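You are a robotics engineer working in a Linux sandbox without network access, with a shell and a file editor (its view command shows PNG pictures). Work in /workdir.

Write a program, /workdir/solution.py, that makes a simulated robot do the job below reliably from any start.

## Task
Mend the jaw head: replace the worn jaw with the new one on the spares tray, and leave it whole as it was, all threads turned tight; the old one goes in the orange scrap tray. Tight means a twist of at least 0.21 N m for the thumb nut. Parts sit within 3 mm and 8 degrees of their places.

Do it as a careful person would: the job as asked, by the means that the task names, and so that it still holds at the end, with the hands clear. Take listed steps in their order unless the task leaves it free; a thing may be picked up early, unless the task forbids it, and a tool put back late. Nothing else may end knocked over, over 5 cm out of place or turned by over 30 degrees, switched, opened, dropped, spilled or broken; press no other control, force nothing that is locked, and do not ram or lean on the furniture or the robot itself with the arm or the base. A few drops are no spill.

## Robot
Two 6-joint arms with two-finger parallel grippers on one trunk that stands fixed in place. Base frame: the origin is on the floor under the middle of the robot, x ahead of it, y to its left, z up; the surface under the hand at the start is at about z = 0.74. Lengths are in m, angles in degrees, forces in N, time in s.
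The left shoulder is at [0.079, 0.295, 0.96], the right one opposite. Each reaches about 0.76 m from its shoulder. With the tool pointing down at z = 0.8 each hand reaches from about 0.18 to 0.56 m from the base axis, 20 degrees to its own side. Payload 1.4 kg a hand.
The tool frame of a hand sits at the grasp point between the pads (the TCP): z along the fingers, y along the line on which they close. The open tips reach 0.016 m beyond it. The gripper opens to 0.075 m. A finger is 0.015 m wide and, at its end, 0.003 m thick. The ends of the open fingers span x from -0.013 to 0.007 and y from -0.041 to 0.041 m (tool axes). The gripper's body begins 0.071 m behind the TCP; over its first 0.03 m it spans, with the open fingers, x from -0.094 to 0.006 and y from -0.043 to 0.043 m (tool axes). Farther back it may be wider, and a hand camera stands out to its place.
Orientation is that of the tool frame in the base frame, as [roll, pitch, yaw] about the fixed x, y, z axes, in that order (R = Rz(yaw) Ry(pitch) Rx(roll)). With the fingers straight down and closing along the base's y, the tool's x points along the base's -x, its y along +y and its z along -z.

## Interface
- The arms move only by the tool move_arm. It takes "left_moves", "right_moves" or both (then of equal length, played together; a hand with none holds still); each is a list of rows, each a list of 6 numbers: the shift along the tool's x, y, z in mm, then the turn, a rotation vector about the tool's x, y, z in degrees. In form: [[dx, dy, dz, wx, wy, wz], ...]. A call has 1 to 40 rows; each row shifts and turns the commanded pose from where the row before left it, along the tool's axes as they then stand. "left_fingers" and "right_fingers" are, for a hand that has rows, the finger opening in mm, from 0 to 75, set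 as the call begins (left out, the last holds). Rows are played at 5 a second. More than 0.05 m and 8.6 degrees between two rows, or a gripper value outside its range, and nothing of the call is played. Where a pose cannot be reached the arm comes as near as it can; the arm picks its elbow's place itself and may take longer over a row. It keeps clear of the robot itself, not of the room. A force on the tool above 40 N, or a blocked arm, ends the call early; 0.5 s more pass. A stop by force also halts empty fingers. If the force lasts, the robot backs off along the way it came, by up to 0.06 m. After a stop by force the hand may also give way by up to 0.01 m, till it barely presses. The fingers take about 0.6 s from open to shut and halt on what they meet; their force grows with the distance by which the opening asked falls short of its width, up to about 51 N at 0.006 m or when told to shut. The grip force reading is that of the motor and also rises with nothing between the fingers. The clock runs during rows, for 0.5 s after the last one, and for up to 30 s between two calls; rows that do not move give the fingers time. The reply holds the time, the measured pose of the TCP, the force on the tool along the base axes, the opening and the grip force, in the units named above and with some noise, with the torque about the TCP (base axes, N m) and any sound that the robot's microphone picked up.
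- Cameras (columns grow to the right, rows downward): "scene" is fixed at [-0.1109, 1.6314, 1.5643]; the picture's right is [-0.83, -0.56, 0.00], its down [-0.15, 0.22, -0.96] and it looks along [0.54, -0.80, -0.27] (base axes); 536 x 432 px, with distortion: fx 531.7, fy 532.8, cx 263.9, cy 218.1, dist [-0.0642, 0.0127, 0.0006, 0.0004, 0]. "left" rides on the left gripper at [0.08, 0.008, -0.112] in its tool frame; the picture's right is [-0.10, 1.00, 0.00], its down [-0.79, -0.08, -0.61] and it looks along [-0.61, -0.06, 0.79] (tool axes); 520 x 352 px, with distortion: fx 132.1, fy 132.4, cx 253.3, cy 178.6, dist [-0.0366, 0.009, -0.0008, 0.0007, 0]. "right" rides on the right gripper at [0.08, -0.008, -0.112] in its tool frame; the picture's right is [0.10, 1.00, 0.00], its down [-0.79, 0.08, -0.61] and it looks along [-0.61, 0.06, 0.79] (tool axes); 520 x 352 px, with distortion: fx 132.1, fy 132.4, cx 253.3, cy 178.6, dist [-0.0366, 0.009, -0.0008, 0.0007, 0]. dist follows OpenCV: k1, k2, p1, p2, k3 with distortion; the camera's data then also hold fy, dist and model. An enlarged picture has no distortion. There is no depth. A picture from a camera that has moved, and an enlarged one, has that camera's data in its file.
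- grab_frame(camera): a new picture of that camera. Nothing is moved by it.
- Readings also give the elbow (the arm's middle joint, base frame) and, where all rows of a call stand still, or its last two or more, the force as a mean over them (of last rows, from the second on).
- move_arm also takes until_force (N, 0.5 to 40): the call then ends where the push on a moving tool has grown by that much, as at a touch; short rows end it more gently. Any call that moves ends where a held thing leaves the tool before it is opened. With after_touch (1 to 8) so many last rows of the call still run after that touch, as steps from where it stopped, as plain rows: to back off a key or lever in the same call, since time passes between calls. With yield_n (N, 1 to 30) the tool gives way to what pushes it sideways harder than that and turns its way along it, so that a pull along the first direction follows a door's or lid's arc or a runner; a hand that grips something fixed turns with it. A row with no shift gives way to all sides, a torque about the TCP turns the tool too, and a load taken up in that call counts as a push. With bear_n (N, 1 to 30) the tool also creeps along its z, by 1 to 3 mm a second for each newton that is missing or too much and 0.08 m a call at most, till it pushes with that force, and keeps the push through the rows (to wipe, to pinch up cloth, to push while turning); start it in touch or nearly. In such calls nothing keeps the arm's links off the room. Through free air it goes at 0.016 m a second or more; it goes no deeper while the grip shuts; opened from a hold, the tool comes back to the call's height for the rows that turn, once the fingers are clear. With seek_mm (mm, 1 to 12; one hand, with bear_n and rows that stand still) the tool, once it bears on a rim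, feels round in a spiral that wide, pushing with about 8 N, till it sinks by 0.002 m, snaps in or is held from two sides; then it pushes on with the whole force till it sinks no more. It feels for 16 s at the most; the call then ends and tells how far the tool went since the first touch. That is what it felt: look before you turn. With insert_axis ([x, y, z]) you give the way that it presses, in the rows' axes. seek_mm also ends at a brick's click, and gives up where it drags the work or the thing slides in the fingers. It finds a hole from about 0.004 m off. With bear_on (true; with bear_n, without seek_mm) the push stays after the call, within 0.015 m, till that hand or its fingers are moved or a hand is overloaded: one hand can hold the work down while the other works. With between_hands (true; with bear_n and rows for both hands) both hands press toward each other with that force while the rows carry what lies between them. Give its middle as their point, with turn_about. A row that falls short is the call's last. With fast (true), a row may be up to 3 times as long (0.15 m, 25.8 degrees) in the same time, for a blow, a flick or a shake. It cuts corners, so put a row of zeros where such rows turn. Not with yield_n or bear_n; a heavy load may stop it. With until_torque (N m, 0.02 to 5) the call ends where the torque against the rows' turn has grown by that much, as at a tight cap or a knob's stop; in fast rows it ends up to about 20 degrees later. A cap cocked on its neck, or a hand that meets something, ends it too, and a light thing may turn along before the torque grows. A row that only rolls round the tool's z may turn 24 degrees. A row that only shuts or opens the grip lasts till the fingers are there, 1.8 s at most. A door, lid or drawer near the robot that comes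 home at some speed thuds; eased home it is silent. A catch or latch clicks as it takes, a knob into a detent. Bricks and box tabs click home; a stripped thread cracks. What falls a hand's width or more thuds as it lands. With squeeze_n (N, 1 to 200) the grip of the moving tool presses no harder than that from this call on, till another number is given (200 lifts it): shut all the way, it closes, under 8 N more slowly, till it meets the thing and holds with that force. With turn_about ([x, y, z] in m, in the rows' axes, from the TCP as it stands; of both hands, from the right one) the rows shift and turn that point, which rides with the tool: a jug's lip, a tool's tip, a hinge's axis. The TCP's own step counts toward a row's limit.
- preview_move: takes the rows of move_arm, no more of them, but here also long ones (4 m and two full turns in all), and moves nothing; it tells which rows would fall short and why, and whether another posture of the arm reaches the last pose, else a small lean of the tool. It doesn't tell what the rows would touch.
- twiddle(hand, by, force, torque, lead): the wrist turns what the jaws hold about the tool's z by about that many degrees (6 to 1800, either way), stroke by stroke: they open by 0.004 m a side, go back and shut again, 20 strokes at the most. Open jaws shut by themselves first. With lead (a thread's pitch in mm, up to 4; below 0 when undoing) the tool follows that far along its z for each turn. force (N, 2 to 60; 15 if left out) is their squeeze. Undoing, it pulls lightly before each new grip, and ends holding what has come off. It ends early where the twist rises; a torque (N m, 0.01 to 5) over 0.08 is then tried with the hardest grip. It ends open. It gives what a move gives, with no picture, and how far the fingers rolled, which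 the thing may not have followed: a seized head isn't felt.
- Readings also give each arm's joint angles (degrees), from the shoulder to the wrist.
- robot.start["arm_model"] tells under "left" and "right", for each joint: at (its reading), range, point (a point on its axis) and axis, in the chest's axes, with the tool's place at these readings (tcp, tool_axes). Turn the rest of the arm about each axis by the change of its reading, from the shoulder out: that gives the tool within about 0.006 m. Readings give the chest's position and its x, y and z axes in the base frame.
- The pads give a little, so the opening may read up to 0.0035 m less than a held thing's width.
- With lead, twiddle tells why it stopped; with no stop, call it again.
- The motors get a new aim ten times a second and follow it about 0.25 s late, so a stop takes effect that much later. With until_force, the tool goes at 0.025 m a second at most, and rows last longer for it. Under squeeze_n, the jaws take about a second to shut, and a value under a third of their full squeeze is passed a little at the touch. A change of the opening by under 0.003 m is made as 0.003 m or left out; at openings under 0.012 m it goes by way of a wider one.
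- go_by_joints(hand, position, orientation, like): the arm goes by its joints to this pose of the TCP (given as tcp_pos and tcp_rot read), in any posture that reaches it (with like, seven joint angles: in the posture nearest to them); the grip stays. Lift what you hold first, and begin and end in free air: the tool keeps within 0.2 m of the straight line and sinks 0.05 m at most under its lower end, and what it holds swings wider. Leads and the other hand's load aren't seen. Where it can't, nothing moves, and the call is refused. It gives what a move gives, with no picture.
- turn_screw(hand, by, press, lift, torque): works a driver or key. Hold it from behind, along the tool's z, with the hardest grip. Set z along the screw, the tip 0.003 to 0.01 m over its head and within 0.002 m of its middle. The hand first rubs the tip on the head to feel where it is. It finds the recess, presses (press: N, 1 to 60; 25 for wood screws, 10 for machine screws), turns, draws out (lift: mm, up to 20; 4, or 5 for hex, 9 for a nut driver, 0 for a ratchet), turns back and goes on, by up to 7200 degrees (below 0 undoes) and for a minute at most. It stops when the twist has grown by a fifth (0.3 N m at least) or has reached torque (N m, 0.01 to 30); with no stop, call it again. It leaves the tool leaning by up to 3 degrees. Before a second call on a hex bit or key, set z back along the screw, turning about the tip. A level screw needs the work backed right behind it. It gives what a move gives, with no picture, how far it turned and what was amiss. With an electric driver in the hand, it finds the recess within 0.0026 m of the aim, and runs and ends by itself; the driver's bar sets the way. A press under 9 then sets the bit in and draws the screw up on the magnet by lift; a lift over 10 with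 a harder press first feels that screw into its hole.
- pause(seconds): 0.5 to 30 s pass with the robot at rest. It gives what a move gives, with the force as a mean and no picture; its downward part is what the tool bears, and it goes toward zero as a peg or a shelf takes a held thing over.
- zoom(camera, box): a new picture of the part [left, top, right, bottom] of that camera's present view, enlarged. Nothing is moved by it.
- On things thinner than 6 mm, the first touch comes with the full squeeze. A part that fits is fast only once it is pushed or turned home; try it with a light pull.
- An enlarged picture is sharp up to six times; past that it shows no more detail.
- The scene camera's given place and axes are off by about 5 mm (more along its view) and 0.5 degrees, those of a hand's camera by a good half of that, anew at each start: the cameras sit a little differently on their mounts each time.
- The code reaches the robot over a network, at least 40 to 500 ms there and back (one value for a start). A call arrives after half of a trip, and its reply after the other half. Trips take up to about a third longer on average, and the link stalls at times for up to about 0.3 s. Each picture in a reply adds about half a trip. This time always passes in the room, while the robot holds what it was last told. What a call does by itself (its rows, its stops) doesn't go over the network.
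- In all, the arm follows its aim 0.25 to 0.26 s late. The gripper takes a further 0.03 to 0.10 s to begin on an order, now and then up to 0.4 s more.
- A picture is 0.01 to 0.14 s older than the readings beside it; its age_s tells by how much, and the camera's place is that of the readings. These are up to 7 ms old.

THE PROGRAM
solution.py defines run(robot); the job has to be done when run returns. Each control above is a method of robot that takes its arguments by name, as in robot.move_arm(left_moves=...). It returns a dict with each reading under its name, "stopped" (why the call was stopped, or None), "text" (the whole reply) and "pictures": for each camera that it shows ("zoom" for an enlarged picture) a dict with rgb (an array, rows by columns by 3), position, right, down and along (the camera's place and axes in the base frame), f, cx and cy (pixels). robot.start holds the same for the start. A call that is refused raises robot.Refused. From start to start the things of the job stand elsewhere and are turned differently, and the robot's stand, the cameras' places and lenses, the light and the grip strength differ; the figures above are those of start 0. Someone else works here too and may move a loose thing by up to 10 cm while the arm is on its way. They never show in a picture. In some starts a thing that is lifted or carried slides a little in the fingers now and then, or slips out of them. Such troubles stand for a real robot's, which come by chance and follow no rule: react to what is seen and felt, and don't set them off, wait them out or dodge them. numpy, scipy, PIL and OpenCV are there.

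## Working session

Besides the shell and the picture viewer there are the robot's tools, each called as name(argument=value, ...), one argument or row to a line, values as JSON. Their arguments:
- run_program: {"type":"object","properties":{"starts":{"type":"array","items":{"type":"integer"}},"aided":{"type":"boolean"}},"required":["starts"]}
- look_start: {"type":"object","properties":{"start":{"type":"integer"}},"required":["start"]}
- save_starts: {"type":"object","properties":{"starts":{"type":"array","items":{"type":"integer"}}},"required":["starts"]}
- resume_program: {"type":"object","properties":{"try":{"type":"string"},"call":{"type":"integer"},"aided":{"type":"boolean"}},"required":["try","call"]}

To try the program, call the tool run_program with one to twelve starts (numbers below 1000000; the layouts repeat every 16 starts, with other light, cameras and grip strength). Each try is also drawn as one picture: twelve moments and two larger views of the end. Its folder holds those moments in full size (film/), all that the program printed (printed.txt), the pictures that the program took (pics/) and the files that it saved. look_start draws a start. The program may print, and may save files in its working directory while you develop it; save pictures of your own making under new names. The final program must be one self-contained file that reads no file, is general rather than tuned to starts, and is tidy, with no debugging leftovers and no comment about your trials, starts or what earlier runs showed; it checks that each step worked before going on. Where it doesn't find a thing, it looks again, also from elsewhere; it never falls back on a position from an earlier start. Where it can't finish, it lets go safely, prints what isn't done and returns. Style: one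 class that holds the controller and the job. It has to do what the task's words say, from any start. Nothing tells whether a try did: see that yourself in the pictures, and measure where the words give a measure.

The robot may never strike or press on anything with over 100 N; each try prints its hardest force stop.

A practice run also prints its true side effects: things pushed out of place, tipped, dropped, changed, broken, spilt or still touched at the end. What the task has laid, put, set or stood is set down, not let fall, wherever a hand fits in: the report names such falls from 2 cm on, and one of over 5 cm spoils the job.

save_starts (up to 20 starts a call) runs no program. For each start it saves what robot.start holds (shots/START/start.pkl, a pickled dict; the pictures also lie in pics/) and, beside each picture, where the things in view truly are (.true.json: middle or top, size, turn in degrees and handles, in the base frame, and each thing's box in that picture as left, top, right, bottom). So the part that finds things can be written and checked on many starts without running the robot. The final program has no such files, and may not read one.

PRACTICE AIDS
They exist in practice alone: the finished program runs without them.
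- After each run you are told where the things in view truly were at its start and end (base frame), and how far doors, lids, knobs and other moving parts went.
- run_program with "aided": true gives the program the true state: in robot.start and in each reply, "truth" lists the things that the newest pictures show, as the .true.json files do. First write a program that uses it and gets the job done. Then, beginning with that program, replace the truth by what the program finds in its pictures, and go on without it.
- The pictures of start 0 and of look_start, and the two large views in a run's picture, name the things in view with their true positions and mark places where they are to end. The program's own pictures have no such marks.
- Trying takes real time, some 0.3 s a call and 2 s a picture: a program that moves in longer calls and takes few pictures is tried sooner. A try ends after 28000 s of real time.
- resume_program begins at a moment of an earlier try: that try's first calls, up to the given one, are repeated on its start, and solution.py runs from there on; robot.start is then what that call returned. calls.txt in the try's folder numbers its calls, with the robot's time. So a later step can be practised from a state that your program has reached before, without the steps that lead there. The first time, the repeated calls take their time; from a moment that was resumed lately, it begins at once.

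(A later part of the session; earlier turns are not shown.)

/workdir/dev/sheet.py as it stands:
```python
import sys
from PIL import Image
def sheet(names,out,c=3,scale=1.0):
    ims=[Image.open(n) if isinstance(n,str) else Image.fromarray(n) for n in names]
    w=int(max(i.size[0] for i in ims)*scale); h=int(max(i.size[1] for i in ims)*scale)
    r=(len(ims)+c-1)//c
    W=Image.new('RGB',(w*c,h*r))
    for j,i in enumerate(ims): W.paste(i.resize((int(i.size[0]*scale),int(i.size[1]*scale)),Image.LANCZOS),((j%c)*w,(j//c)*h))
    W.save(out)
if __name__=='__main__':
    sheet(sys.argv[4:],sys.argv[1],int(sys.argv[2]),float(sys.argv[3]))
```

```bash
cd /workdir && cat dev/parts.py dev/job.py dev/dbg.py dev/build.py dev/x1.py
```

```text
from vis import *

# ---------------------------------------------------------------- the parts (mm, each standing on z = 0)

STUDS = (-70.0, 70.0)
POCKETS = (45.0, 135.0, -135.0, -45.0)


def hull(points):
    faces = np.unique(ConvexHull(points).equations.round(5), axis=0)
    return np.c_[faces[:, :3], -faces[:, 3]]


def base_shape():
    plate = rect(-58, 78, -92, 92)
    edges = [loop(plate, 17, step=5), loop(plate, 2, step=5), circle(69, 0, 4, 64.5, 8)]
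    rods = [(69, 0, 4.6, 20, 62)]
    for y in STUDS:
        side = np.sign(y)
        edges += [circle(0, y, 9, 20, 16), circle(0, side * 104, 4.7, 7.5, 10),
                  loop(rect(-12, 12, *sorted([side * 92, side * 114])), 4, 4)]
        rods += [(0, y, 9, 20, 65)]
    return shape(edges, rods, [prism(plate, 0, 17)])


def nut_shape():
    return shape([circle(0, 0, 15, 4.5, 32), circle(0, 0, 15, 13.7, 32), circle(0, 0, 4.1, 14, 12)], [(0, 0, 15, 4.3, 14)])


def bridge_shape():
    plate = rect(-21, 21, -86, 86)
    edges = [loop(plate, 0.5, step=4), loop(plate, 8, step=4), circle(0, 0, 19.8, 29.8, 36), circle(0, 0, 20, 8, 36)]
    return shape(edges, [(0, 0, 20, 8, 30)], [prism(plate, 0, 8)])


def ring_shape():
    tab = rect(-88, -53, -7, 7)
    edges = [circle(0, 0, 53.7, 0, 80), circle(0, 0, 53.7, 8, 80), circle(-79, 0, 6.2, 32, 14)]
    for z in (0, 8):
        edges += [segment([*a, z], [*b, z]) for a, b in zip(tab[[2, 3, 0]], tab[[3, 0, 1]])]
    return shape(edges, [(0, 0, 53.7, 0, 8), (-79, 0, 7, 8, 30)], [prism(tab, 0, 8)])


def jaw_shape():
    body = np.array([[-17, -4], [-11, -10], [17, -10], [17, 10], [-11, 10], [-17, 4]], float)
    return shape([loop(body, 0), loop(body, 36), uprights(body, 0, 36, 10)], [], [prism(body, 0, 36)])


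def finger_shape(gap):
    """The outlines of both fingers in the tool's frame, as the hand's camera sees them."""
    far = [(-10.7, 0, 8), (-17.9, 0.07, 0), (-31.4, 1.0, -15), (-49.2, 2.16, -35)]
    outer = [(6.57, 2.59, 15), (6.55, 3.96, 8), (6.47, 5.39, 0), (6.75, 7.54, -12.84), (6.74, 16.84, -35), (6.98, 24.9, -55)]
    tip = [(5.6, 0.5, 16), (5.6, 2, 16)]
    lines = [(np.array(line) + [0, gap / 2, 0]) * [1, side, 1] for line in (far, outer, tip) for side in (1, -1)]
    return shape([segment(a, b, 6) for line in lines for a, b in zip(line, line[1:])])


def gripper_solids(gap):
    """What the gripper hides, a little enlarged, in the tool's frame."""
    tip = [(8, -1, 17), (8, 4, 17), (-3, -1, 17), (-3, 4, 17), (8, -1, -14), (8, 9, -14), (-31, -1, -14), (-31, 5, -14)]
    root = [(8, -1, -12), (8, 9, -12), (-29, -1, -12), (-29, 5, -12), (8, 0, -71), (8, 33, -71), (-75, 1, -71), (-75, 25, -71)]
    fingers = [hull((np.array(p) + [0, gap / 2, 0]) * [1, side, 1]) for p in (tip, root) for side in (1, -1)]
    return fingers + [prism(rect(-94, 9, -65, 65), -220, -62)]


BASE = base_shape()
SHAPES = dict(nut=nut_shape(), bridge=bridge_shape(), ring=ring_shape(), jaw=jaw_shape())
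from parts import *

SIDES = ('left', 'right')
WIGGLE = np.array([0.8, 0.7, -0.9, 1.5, 1.5, 1.5])
SHOULDER_UP = 0


class Trouble(Exception):
    """A step did not work and could not be put right."""


class JawHeadJob:
    """Mends the jaw head. Poses are 4 x 4 matrices in mm, in the head's own frame unless they say otherwise."""

    def __init__(self, robot):
        self.robot = robot
        self.reading = robot.start
        self.head = frame([0, 0, 740])
        self.arms = [self.make_arm(side) for side in SIDES]
        self.sightings = []
        self.parts = {}
        for k, angle in enumerate(POCKETS):
            self.add_part(f'jaw {k + 1}', 'jaw', frame([0, 0, 20], angle) @ frame([30, 0, 0]))
        self.add_part('cam ring', 'ring', frame([0, 0, 56]))
        self.add_part('funnel bridge', 'bridge', frame([0, 0, 65]))
        for k, y in enumerate(STUDS):
            self.add_part(f'thumb nut {k + 1}', 'nut', frame([0, y, 73]))

    def add_part(self, name, kind, seat, pose=None):
        part = SimpleNamespace(name=name, kind=kind, shape=SHAPES[kind], seat=seat, pose=seat if pose is None else pose,
                               seated=pose is None)
        self.parts[name] = part
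        return part

    def make_arm(self, side):
        model, used = self.robot.start['arm_model'][side], [0, 1, 3, 4, 5, 6]
        chest = frame(np.array(self.reading['chest position']) * 1000, R=np.array(self.reading['chest axes']).T)
        axes = np.array(model['axis'])[used] @ chest[:3, :3].T
        tcp = chest @ frame(np.array(model['tcp']) * 1000, R=np.array(model['tool_axes']).T)
        arm = SimpleNamespace(side=side, rest=np.array(model['at'])[used], limits=np.array(model['range'])[used],
                              points=apply(chest, np.array(model['point'])[used] * 1000),
                              axes=axes / np.linalg.norm(axes, axis=1)[:, None],
                              tcp=frame(tcp[:3, 3], R=Rotation.from_matrix(tcp[:3, :3]).as_matrix()),
                              offsets=np.zeros(6), fix=np.zeros(6), sag=np.zeros(6), held=None, grip=None, finger_shots=[])
        arm.command = self.read_pose(arm)
        arm.q = self.read_joints(arm)
        arm.lens = {k: v for k, v in self.robot.start['pictures'][side].items()}
        arm.mount = inv(camera_pose(arm.lens)) @ arm.command
        arm.given_mount = arm.mount
        return arm

    # ------------------------------------------------------------ readings

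    def read_pose(self, arm):
        R = Rotation.from_euler('xyz', self.reading[arm.side + '_tcp_rot'], degrees=True).as_matrix()
        return frame(np.array(self.reading[arm.side + '_tcp_pos']) * 1000, R=R)

    def read_joints(self, arm):
        return inverse(arm, self.read_pose(arm), np.array(self.reading[arm.side + '_joint angles'])[[0, 1, 3, 4, 5, 6]])[0]

    def gap(self, arm):
        return self.reading[arm.side + '_finger_gap'] * 1000

    def modelled(self, arm, q):
        return inv(self.head) @ forward(arm, q + arm.offsets)[0]

    def tool(self, arm):
        """Where the tool truly is, as far as the readings and the last look tell."""
        return nudged(self.modelled(arm, self.read_joints(arm)), arm.fix)

    def aim(self, arm):
        """Where the tool should come to rest with its present command."""
        return nudged(self.modelled(arm, arm.q), arm.fix + arm.sag)

    def camera(self, arm):
        return self.tool(arm) @ inv(arm.mount)

    def azimuth(self, arm, point):
        d = np.asarray(point)[:3] - apply(inv(self.head), arm.points[0])
        return np.degrees(np.arctan2(d[1], d[0]))

    def span(self, arm, point):
        return np.linalg.norm((np.asarray(point)[:3] - apply(inv(self.head), arm.points[0]))[:2])

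    # ------------------------------------------------------------ moving

    def solve(self, arm, T, near=None):
        """Motor angles that bring the tool to T, and the room left to the joints' limits."""
        if near is None:
            swing = wrap(self.azimuth(arm, T[:3, 3]) + heading(self.head))
            roll = wrap(bearing(T) + heading(self.head) - swing)
            near = np.array([swing * arm.axes[0, 2], 25, 70, 60, 90, roll * np.sign(arm.axes[5, 2])])
        q, room = inverse(arm, self.head @ nudged(T, -arm.fix - arm.sag), near + arm.offsets)
        return q - arm.offsets, room

    def play(self, arm, path, fingers=None, **options):
        """Sends the arm through a list of motor angles."""
        for start in range(0, len(path), 40):
            rows, pose = [], arm.command
            for q in path[start:start + 40]:
                step = forward(arm, q)[0]
                rows.append([float(v) for v in twist(inv(pose) @ step)])
                pose = step
            if fingers is not None:
                options[arm.side + '_fingers'] = float(fingers)
            self.reading = self.robot.move_arm(**{arm.side + '_moves': rows}, **options)
            if self.reading['stopped'] or 'out of reach' in self.reading['text']:
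                arm.command, arm.q = self.read_pose(arm), self.read_joints(arm)
                return False
            arm.command, arm.q = pose, q
        return True

    def line(self, arm, poses, speed=30.0, spin=7.5):
        """Motor angles along straight lines through the poses; the wrist turns the way that stays within its range."""
        path, q, A = [], arm.q, self.aim(arm)
        for B in poses:
            out = [self.azimuth(arm, T[:3, 3]) for T in (A, B)]
            swing = wrap(bearing(B) - out[1]) - wrap(bearing(A) - out[0]) + wrap(out[1] - out[0])
            rest = difference(frame(yaw=-swing) @ B, A)[3:]
            shift = B[:3, 3] - A[:3, 3]
            n = int(np.ceil(max(np.linalg.norm(shift) / speed, np.hypot(swing, np.linalg.norm(rest)) / spin, 1)))
            for s in np.arange(1, n + 1) / n:
                R = frame(yaw=s * swing) @ turn(s * rest) @ A
                q, room = self.solve(arm, frame(A[:3, 3] + s * shift, R=R[:3, :3]), q)
                if room < -4:
                    raise Trouble(f'the {arm.side} arm does not reach far enough')
                path.append(q)
            A = B
        return path

    @staticmethod
    def wiggle(q, size=1.5, n=16):
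        """A dying wiggle, which leaves every joint in the middle of its friction and its play."""
        return [q + WIGGLE * a * (-1) ** k for k, a in enumerate(np.linspace(size, 0.2, n))] + [q, q]

    def move(self, arm, *poses, settle=False, speed=30.0, fingers=None, **options):
        path = self.line(arm, poses, speed)
        path += [path[-1]] + (self.wiggle(path[-1]) if settle else [])
        done = self.play(arm, path, fingers, **options)
        if done and settle:
            lag = difference(self.modelled(arm, self.read_joints(arm)), self.modelled(arm, arm.q)) - arm.sag
            arm.sag = arm.sag + lag * (1.0 if np.linalg.norm(lag[:3]) > 2.0 else 0.4)
        return done

    def set_fingers(self, arm, opening, rows=4, **options):
        self.play(arm, [arm.q] * rows, opening, **options)

    def in_base(self, arm, x, y, z, yaw, tilt):
        """A pose given in the base frame, with y and yaw counted toward the arm's own side."""
        out = 1 if arm.side == 'left' else -1
        return inv(self.head) @ pointing([x, out * y, z], out * yaw, tilt)

    def park(self, arm):
        self.travel(arm, self.in_base(arm, 290, 400, 960, 10, 20))

    def travel(self, arm, goal, height=135.0, **options):
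        """Up to a safe height, across and down."""
        start = self.aim(arm)
        ends = [frame([0, 0, max(0, height - T[2, 3])]) @ T for T in (start, goal)]
        return self.move(arm, *ends, goal, **options)

    # ------------------------------------------------------------ looking

    def snap(self, arm, points, least=44.0):
        """An enlarged picture that takes in the points."""
        P = apply(inv(self.camera(arm)), points)
        uv = pixels(arm.lens, P[P[:, 2] > 15] if (P[:, 2] > 15).any() else np.array([[0, 0, 1.0]]))
        size = np.array(arm.lens['rgb'].shape[1::-1], float)
        low, high = np.clip(uv.min(0), 0, size), np.clip(uv.max(0), 0, size)
        half = size / size[0] * np.clip(((high - low + 6) / 2 * size[0] / size).max(), least, size[0] / 2)
        middle = np.clip((low + high) / 2, half, size - half)
        box = [int(round(v)) for v in (*(middle - half), *(middle + half))]
        return self.robot.zoom(camera=arm.side, box=box)['pictures']['zoom']

    def wide(self, arm):
        return self.robot.grab_frame(camera=arm.side)['pictures'][arm.side]

    def blockers(self, arm, but=None):
        """The solids, in the camera's frame, that may hide the head or the part named by but."""
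        solids = moved_solids(gripper_solids(self.gap(arm)), arm.mount)
        if arm.held is not None and arm.held is not but:
            solids += moved_solids(arm.held.shape['solids'], arm.mount @ arm.grip)
        return solids

    def head_shape(self, but=None):
        return merge((BASE, np.eye(4)), *[(p.shape, p.seat) for p in self.parts.values() if p.seated and p is not but])

    def best_fit(self, pic, view, s, guesses, blockers, radius, step, **options):
        """The best of the fits that start from the search's likeliest poses: pose (world), share, count."""
        reach = float(np.clip(1.2 * step * pic['f'] / max(40, (view @ guesses[0])[2, 3]), 3, 12))
        fits = [refine([(pic, s)], view @ T, blockers, reach, **options) for T in search(pic, view, s, guesses, radius, step, blockers)]
        T, share, count = max(fits, key=lambda f: f[1] * f[2] / (f[2] + 15), default=(view @ guesses[0], 0.0, 0))
        return inv(view) @ T, share, count

    def look_at_head(self, arm, doubt=0.0, note=False):
        """Measures where the tool truly is from a picture of the head."""
        s = self.head_shape()
        pic = self.snap(arm, prism_corners(rect(-62, 78, -100, 100), 0, 90))
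        view, blockers = inv(self.camera(arm)), self.blockers(arm)
        T, share, count = refine([(pic, s)], view, blockers, 7)
        if share < 0.75 or doubt:
            guesses = [frame([0, 0, z], yaw) for z in (-9, 0, 9) for yaw in (-4, 0, 4)]
            found, share, count = self.best_fit(pic, view, s, guesses, blockers, max(doubt, 16), 4)
            T = view @ found
        self.log('head', arm.side, round(share, 2), count, twist(inv(view) @ T))
        self.show('head', pic, T, s, blockers)
        if share < 0.68 or count < 100:
            return None
        q = self.read_joints(arm)
        if note:
            self.sightings.append((arm, q, inv(T)))
            self.calibrate()
        arm.fix = difference(inv(T) @ arm.mount, self.modelled(arm, q))
        return pic

    def look_at_fingers(self, arm):
        """Measures how the camera sits on the hand."""
        gap = self.gap(arm)
        pic = self.snap(arm, apply(self.tool(arm), [[6, y * (gap / 2 + 14), z] for y in (-1, 1) for z in (26, -42)]))
        arm.finger_shots.append((pic, finger_shape(gap)))
        starts = [arm.mount] + [arm.given_mount @ frame(d) for d in ([3, 0, -4], [-3, 0, 4], [3, 0, 2], [-3, 0, -2], [0, 3, 0], [0, -3, 0])]
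        fits = [refine(arm.finger_shots, T, reach=12, give=(3, 3, 4, .3, .3, .3), anchor=arm.given_mount) for T in starts]
        arm.mount, share, _ = max(fits, key=lambda f: f[1])
        self.log('fingers', arm.side, round(share, 2), twist(inv(arm.given_mount) @ arm.mount))
        return share

    def calibrate(self):
        """Fits the head's place and the joints' offsets to all sightings of the head."""
        def misfit(x):
            head = frame(x[:3], x[3])
            rows = [x[4:] / 2.0, [(x[2] - 740) / 5.0]]
            for arm, q, camera in self.sightings:
                offsets = x[4 + 6 * SIDES.index(arm.side):][:6]
                rows.append(difference(head @ camera @ arm.mount, forward(arm, q + offsets)[0]) / [1, 1, 1, .2, .2, .2])
            return np.concatenate(rows)

        x = least_squares(misfit, np.r_[self.head[:3, 3], heading(self.head), self.arms[0].offsets, self.arms[1].offsets], method='lm').x
        self.head = frame(x[:3], x[3])
        for k, arm in enumerate(self.arms):
            arm.offsets, arm.fix = x[4 + 6 * k:10 + 6 * k], np.zeros(6)
        self.log('calib', x, np.abs(misfit(x)[13:]).max())

    # ------------------------------------------------------------ getting to know the bench

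    def find_head(self):
        """Looks over the table for the red base plate and checks each red patch against the head's shape."""
        s = self.head_shape()
        for arm in self.arms:
            self.move(arm, self.in_base(arm, 330, 230, 990, -10, 22))
        for y, yaw in ((230, -10), (330, 15), (160, -35)):
            for arm in self.arms:
                self.move(arm, self.in_base(arm, 330, y, 990, yaw, 22))
            patches_seen = []
            for arm in self.arms:
                red = patches(self.wide(arm), self.camera(arm), 'red', [450, 0], 520, 20, cell=5, join=45)
                patches_seen += [(self.span(arm, p), arm, p) for p, area in red if 3000 < area < 40000 and self.span(arm, p) < 620]
            for _, arm, p in sorted(patches_seen, key=lambda f: f[0])[:3]:
                pic = self.snap(arm, prism_corners(rect(-135, 135, -135, 135), 0, 60) + [p[0], p[1], 0])
                view, blockers = inv(self.camera(arm)), self.blockers(arm)
                found, share, count = self.best_fit(pic, view, s, [frame([p[0], p[1], 0], a) for a in range(0, 360, 6)], blockers, 54, 6)
                guesses = [frame([*found[:2, 3], z], heading(found) + a) for z in (-20, -10, 0, 10, 20) for a in (-3, 0, 3)]
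                found, share, count = max((found, share, count), self.best_fit(pic, view, s, guesses, blockers, 28, 4), key=lambda f: f[1])
                self.log('find', arm.side, p, share, count, twist(found))
                self.show('find', pic, view @ found, s, blockers)
                if share > 0.66 and count > 150:
                    self.sightings.append((arm, self.read_joints(arm), inv(view @ found)))
                    self.head = self.head @ frame([*found[:2, 3], 0], heading(found))
                    self.calibrate()
                    return
        raise Trouble('the jaw head was not found')

    def study_head(self, arm):
        """Looks at the head from several sides, which gives the errors of this arm and of its camera."""
        reach, out = self.span(arm, np.zeros(3)), self.azimuth(arm, np.zeros(3))
        if reach < 530:
            stands = [(-40, 0, 190, 0, 20), (0, 10, 160, 50, 20), (0, -10, 160, -50, 20), (-90, 0, 150, 0, 15)]
        else:
            stands = [(430 - reach, 0, 220, 0, 20), (470 - reach, -50, 170, 20, 28), (440 - reach, 60, 170, -25, 22)]
        seen, share = 0, 0.0
        for k, (x, y, z, yaw, tilt) in enumerate(stands):
            self.travel(arm, frame(yaw=out) @ pointing([x, y, z], yaw, tilt), settle=True, fingers=(60, 30, 45, 75)[k])
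            share = self.look_at_fingers(arm)
            seen += self.look_at_head(arm, doubt=0 if seen else 40, note=True) is not None
        if seen < 2 or share < 0.5:
            raise Trouble(f'the {arm.side} hand could not be measured against the head')
        self.sightings = [s for s in self.sightings if s[0] is not arm] + [s for s in self.sightings if s[0] is arm][-seen:]
        self.calibrate()

    def survey(self):
        self.find_head()
        self.worker, self.helper = sorted(self.arms, key=lambda arm: self.span(arm, np.zeros(3)))
        self.park(self.helper)
        self.study_head(self.worker)

    def log(self, *a):
        pass

    def show(self, *a):
        pass
import pickle, sys, traceback, time
from PIL import Image
np.set_printoptions(precision=2, suppress=True, linewidth=200)
class Dbg(JawHeadJob):
    n = 0; k = 0
    def log(self, *a):
        with open('log.txt', 'a') as f:
            print('%6.1f' % self.reading['clock'], *[round(float(x), 2) if isinstance(x, (float, np.floating)) else x for x in a], file=f)
    def show(self, tag, pic, T, s, blockers=()):
        img = pic['rgb'].copy(); E = seen_edges(pic, T, s, blockers)
        if len(E):
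            uv, nn, P = project_edges(pic, T, E); pull, c = edge_pull(pic, uv, nn, 1.0)
            for (u, v), ok in zip(uv, (c > .3) & (abs(pull) < 1.2)): img[int(v + .5), int(u + .5)] = (0, 255, 0) if ok else (255, 0, 255)
        Dbg.n += 1; name = 'd%03d_%s' % (Dbg.n, tag.replace(' ', '_'))
        Image.fromarray(img).save(name + '.jpg', quality=88)
        pickle.dump(dict(pic={k: (v if k != 'rgb' else cv2.imencode('.png', v)[1]) for k, v in pic.items() if k not in ('tones', 'colours')}, T=T, s=s, blockers=list(blockers)), open(name + '.pkl', 'wb'))
        self.log('   pic', name)
    def state(self, arm, tag=''):
        r = self.reading; h = arm.side
        self.log(tag, 'tool', self.tool(arm)[:3, 3], 'lag', difference(self.tool(arm), self.aim(arm)), 'F', r[h + '_ft_force'], 'T', r[h + '_ft_torque'], 'gap', self.gap(arm), r[h + '_finger_force'], r['stopped'], self.extra())
    def extra(self):
        return [l for l in self.reading['text'].split('\n') if not l.startswith(('clock', 'left_', 'right_', 'chest', 'head pan', 'left joints', 'right joints'))]
    def play(self, arm, path, fingers=None, **o):
        ok = super().play(arm, path, fingers, **o)
        if self.extra() or not ok: self.state(arm, 'NOTE')
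        return ok
def guarded(f):
    def run(robot):
        try: f(robot)
        except Exception: print(traceback.format_exc()[-900:])
    return run
import sys,re
def body(f): return re.sub(r'^from (vis|parts|job) import \*\n','',open('/workdir/dev/'+f).read(),flags=re.M)
src=body('vis.py')+body('parts.py')+body('job.py')+'\n'+body('dbg.py')+'\n'+open(sys.argv[1]).read()
open('/workdir/solution.py','w').write(src); compile(src,'solution.py','exec')
@guarded
def run(robot):
    j = Dbg(robot); j.survey(); arm = j.worker
    nut = j.parts['thumb nut 1']; c = nut.seat[:3, 3]; out = j.azimuth(arm, c)
    def at(a, z): return pointing(c + [0, 0, 10 + z], out + a, 25)
    def look(tag):
        j.look_at_head(arm)
        pic = j.snap(arm, prism_corners(rect(-20, 20, -20, 20), 0, 25) + c); view = inv(j.camera(arm))
        T, sh, n = refine([(pic, nut.shape)], view @ nut.pose, j.blockers(arm), 10, give=(.3, .3, 5, .3, .3, .01))
        nut.pose = inv(view) @ T; j.log(tag, 'nut', twist(nut.pose), sh, n); j.show('nut', pic, T, nut.shape, j.blockers(arm))
    j.travel(arm, at(0, 25), settle=True, fingers=44); look('hover')
    nut.seated = False
    z = 0
    for k in range(24):
        j.move(arm, at(-55, z), settle=(k % 3 == 0)); j.state(arm, 'open %d' % k)
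        if k % 3 == 0: look('stroke %d' % k); z = nut.pose[2, 3] - 73
        j.set_fingers(arm, 0, 7, squeeze_n=40); j.state(arm, 'shut')
        if k == 0:
            for a in (-52, -49, -46, -43, -40, -35): j.move(arm, at(a, z)); j.state(arm, 'a %d' % a)
        j.move(arm, at(55, z)); j.state(arm, 'turned')
        z0 = j.tool(arm)[2, 3]
        j.move(arm, at(55, z + 12)); j.state(arm, 'pull')
        if j.tool(arm)[2, 3] - z0 > 7: break
        j.move(arm, at(55, z))
        j.set_fingers(arm, 44, 3)
    j.move(arm, at(55, z + 30), settle=True); j.state(arm, 'off'); nut.pose = frame([0,0,30]) @ nut.pose; look('off')
    j.move(arm, at(0, z + 30), settle=True); look('off')
```

```bash
cd /workdir && tail -n +150 runs/007_start8/log.txt | cut -c1-220; python3 dev/sheet.py /tmp/s.png 3 1 runs/007_start8/d006_head.jpg runs/007_start8/d007_nut.jpg runs/007_start8/d009_nut.jpg runs/007_start8/d021_nut.jpg runs/007_start8/d023_nut.jpg runs/007_start8/d024_head.jpg runs/007_start8/d025_nut.jpg runs/007_start8/d026_head.jpg runs/007_start8/d027_nut.jpg
```

```text
 398.6 turned tool [ -0.98 -70.54 100.34] lag [ 1.96  1.02 -1.19  0.11  0.14 -2.95] F [0.8, 2.2, -1.8] T [-0.04, 0.01, -0.5] gap 28.8 34.3 None []
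 399.7 pull tool [ -4.21 -69.68 104.94] lag [-1.27  1.88 -8.6   0.09  0.83 -0.69] F [-0.9, 0.5, -0.8] T [-0.02, 0.0, -0.02] gap 28.8 34.8 None []
 406.6 open 22 tool [  0.63 -66.51 104.17] lag [ 1.11  0.19  2.63 -0.21 -0.28  0.08] F [-4.0, 1.4, -0.2] T [0.02, -0.06, 0.01] gap 44.0 0.0 None []
 409.5 shut tool [ -3.18 -67.66 106.96] lag [-2.7  -0.95  5.42 -0.47  0.63  0.18] F [1.0, -1.2, 2.7] T [0.0, 0.11, 0.02] gap 14.6 35.0 None []
 413.4 turned tool [  0.07 -73.84 107.2 ] lag [ 3.01 -2.29  5.66 -1.47 -0.8  -0.25] F [-1.3, -0.1, -0.5] T [-0.06, -0.01, 0.01] gap 14.6 34.7 None []
 414.6 pull tool [ -0.09 -73.81 112.66] lag [ 2.84 -2.25 -0.88 -1.3  -0.37 -0.17] F [0.5, 0.7, -1.1] T [0.0, 0.01, -0.03] gap 14.6 34.9 None []
 421.1 open 23 tool [ -0.78 -67.05 104.32] lag [-0.3  -0.34  2.79  0.07 -0.12  0.24] F [-1.1, 0.3, 0.0] T [-0.03, -0.01, 0.03] gap 43.7 0.1 None []
 423.6 shut tool [  0.82 -67.32 104.36] lag [ 1.3  -0.61  2.83 -0.07 -0.52  0.2 ] F [0.0, -0.9, 1.0] T [0.01, 0.02, -0.02] gap 28.5 39.4 None []
 427.6 turned tool [ -0.56 -69.04 105.24] lag [ 2.38  2.52  3.7  -0.45 -0.24 -0.07] F [0.2, -1.3, -0.4] T [0.0, 0.0, -0.01] gap 28.5 38.3 None []
 428.7 pull tool [ -1.41 -70.03 111.11] lag [ 1.52  1.53 -2.43 -0.3  -0.15 -0.07] F [-0.6, 0.4, -1.0] T [-0.04, -0.01, -0.03] gap 28.5 39.0 None []
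 436.3 off tool [ -1.6  -70.43 133.36] lag [ 0.  0.  0. -0.  0.  0.] F [-1.0, 0.0, -0.6] T [0.02, 0.01, -0.03] gap 43.7 0.1 None []
 436.3 head left 0.88 610 [ 0.62  2.15  0.88 -0.06 -0.2   0.09]
 436.3    pic d024_head
 436.3 off nut [  0.21 -69.55 110.82  -0.75  -0.14   0.  ] 0.33 45
 436.3    pic d025_nut
 443.1 head left 0.91 540 [ 0.25 -1.18 -0.69 -0.08 -0.23  0.1 ]
 443.1    pic d026_head
 443.1 off nut [  0.21 -69.53 111.09  -0.75  -0.14   0.  ] 0.14 43
 443.1    pic d027_nut
```

View /tmp/s.png

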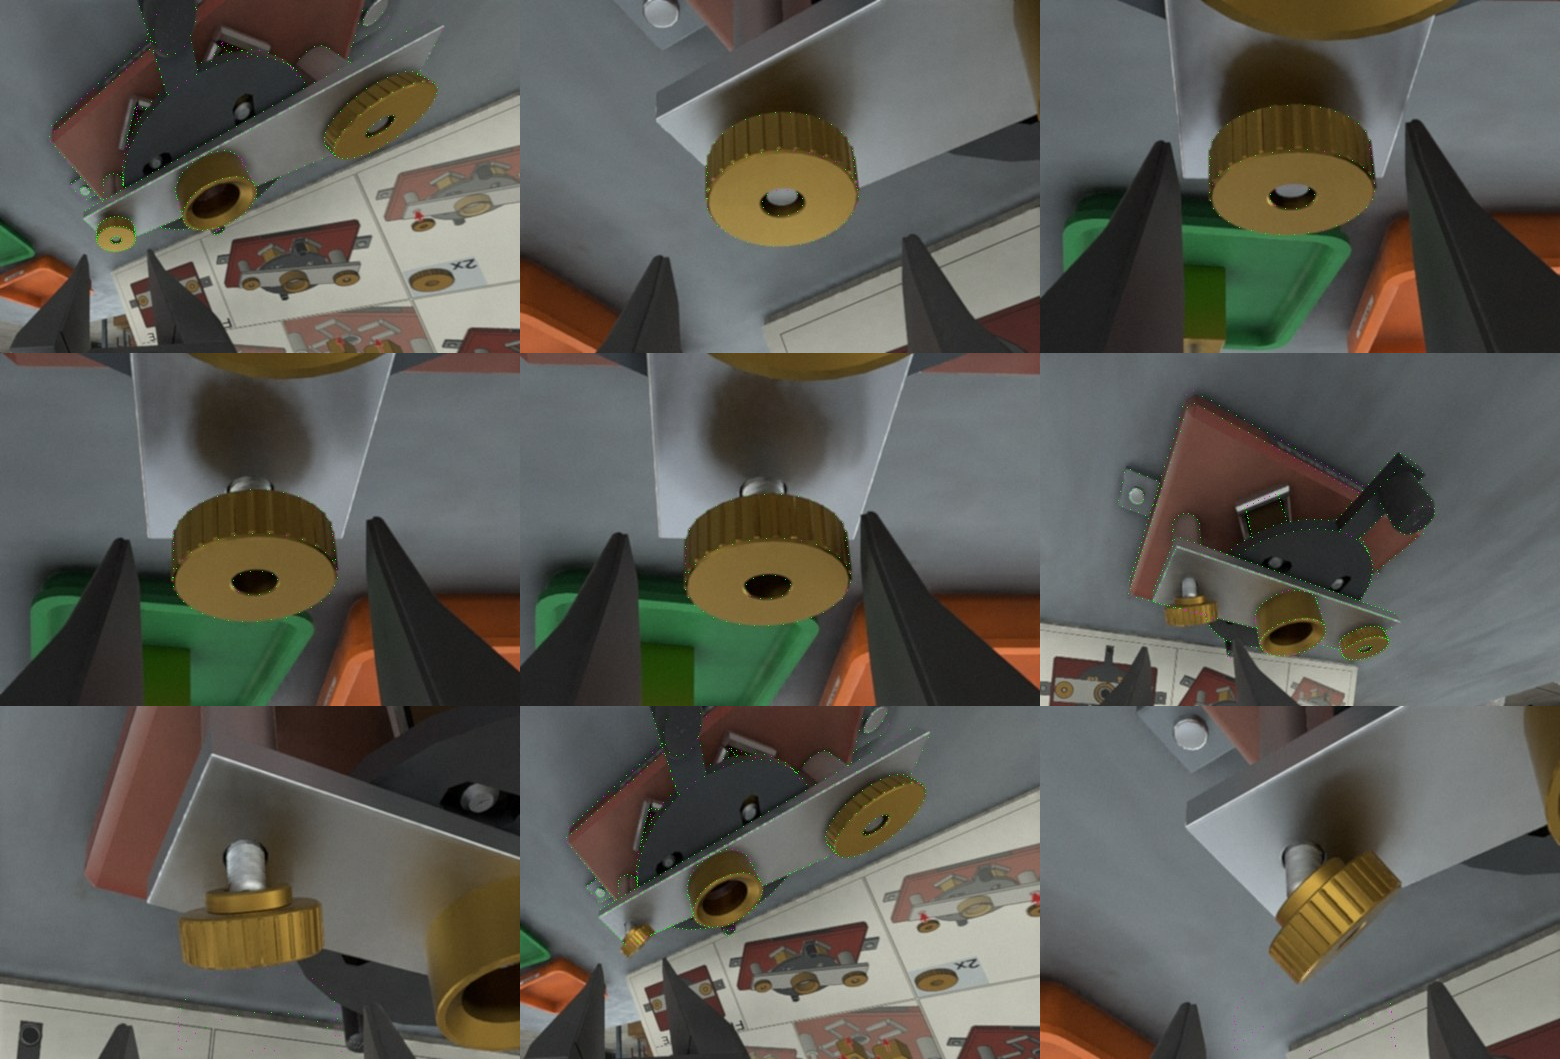

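```bash
cd /workdir && head -5 runs/007_start8/calls.txt | cut -c1-200; tail -3 runs/007_start8/calls.txt | cut -c1-200; python3 - <<'E'
import json
for s in (8,3):
    d=json.load(open(f'shots/{s}/pics/000_scene.true.json'))
    print(json.dumps(d)[:2500]); print()
E
python3 dev/sheet.py /tmp/s.png 2 1.4 shots/8/pics/000_scene.png shots/3/pics/000_scene.png shots/0/pics/000_scene.png shots/4/pics/000_scene.png
```

```text
1 2.9 s move_arm
2 5.2 s move_arm
3 6.3 s move_arm
4 7.4 s move_arm
5 7.6 s grab_frame
193 443.1 s move_arm
194 443.3 s zoom
195 443.6 s zoom
{"time_s": 0.0, "things": [{"name": "jaw", "centre": [0.504, 0.151, 0.781], "size": [0.034, 0.02, 0.043], "yaw": 135.0, "tilt": 0, "foot_top_z": [0.76, 0.803]}, {"name": "jaw", "centre": [0.493, -0.149, 0.765], "size": [0.034, 0.02, 0.043], "yaw": -10.0, "tilt": 0, "foot_top_z": [0.744, 0.787]}, {"name": "cam ring", "centre": [0.508, 0.13, 0.812], "size": [0.107, 0.142, 0.032], "yaw": -90.0, "tilt": 0, "foot_top_z": [0.796, 0.828], "box": [231, 190, 263, 229]}, {"name": "funnel bridge", "centre": [0.525, 0.13, 0.82], "size": [0.172, 0.042, 0.03], "yaw": -90.0, "tilt": 0, "foot_top_z": [0.805, 0.835], "box": [220, 192, 275, 211]}, {"name": "thumb nut", "centre": [0.525, 0.2, 0.82], "size": [0.031, 0.031, 0.014], "yaw": -90.0, "tilt": 0, "foot_top_z": [0.813, 0.827], "box": [221, 193, 231, 202]}, {"name": "thumb nut", "centre": [0.525, 0.06, 0.82], "size": [0.031, 0.031, 0.014], "yaw": -90.0, "tilt": 0, "foot_top_z": [0.813, 0.827], "box": [265, 198, 275, 207]}, {"name": "worn jaw", "centre": [0.504, 0.109, 0.781], "size": [0.034, 0.02, 0.043], "yaw": -135.0, "tilt": 0, "foot_top_z": [0.76, 0.803], "box": [252, 209, 259, 221]}, {"name": "orange scrap tray", "top": [0.64, -0.17, 0.744], "size": [0.142, 0.112], "yaw":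 -90.0}, {"name": "spares tray", "centre": [0.497, -0.149, 0.748], "size": [0.13, 0.11, 0.016], "yaw": -100.0, "tilt": 0, "foot_top_z": [0.74, 0.756], "box": [343, 215, 356, 248]}]}

{"time_s": 0.0, "things": [{"name": "jaw", "centre": [0.285, -0.349, 0.765], "size": [0.034, 0.02, 0.043], "yaw": -10.0, "tilt": 0, "foot_top_z": [0.744, 0.787], "box": [279, 226, 290, 243]}, {"name": "cam ring", "centre": [0.522, -0.196, 0.812], "size": [0.107, 0.142, 0.032], "yaw": -135.0, "tilt": 0, "foot_top_z": [0.796, 0.828], "box": [180, 184, 214, 223]}, {"name": "funnel bridge", "centre": [0.534, -0.209, 0.82], "size": [0.172, 0.042, 0.03], "yaw": -135.0, "tilt": 0, "foot_top_z": [0.805, 0.835], "box": [168, 186, 226, 206]}, {"name": "thumb nut", "centre": [0.583, -0.159, 0.82], "size": [0.031, 0.031, 0.014], "yaw": -135.0, "tilt": 0, "foot_top_z": [0.813, 0.827], "box": [169, 187, 179, 197]}, {"name": "thumb nut", "centre": [0.484, -0.258, 0.82], "size": [0.031, 0.031, 0.014], "yaw": -135.0, "tilt": 0, "foot_top_z": [0.813, 0.827], "box": [214, 192, 224, 201]}, {"name": "worn jaw", "centre": [0.504, -0.209, 0.781], "size": [0.034, 0.02, 0.043], "yaw": 180.0, "tilt": 0, "foot_top_z": [0.76, 0.803], "box": [201, 204, 210, 216]}, {"name": "orange scrap tray", "top": [0.403, -0.502, 0.744], "size": [0.142, 0.112], "yaw": -135.0}, {"name": "spares tray", "centre": [0.289, -0.35, 0.748], "size": [0.13, 0.11, 0.016], "yaw": -100.0, "tilt": 0, "foot_top_z": [0.74, 0.756], "box": [257, 213, 311, 260]}, {"name": "scrap tray", "centre": [0.403, -0.502, 0.755], "size": [0.15, 0.12, 0.03], "yaw": -135.0, "tilt": 0, "foot_top_z": [0.74, 0.77], "box": [271, 169, 319, 205]}]}
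```

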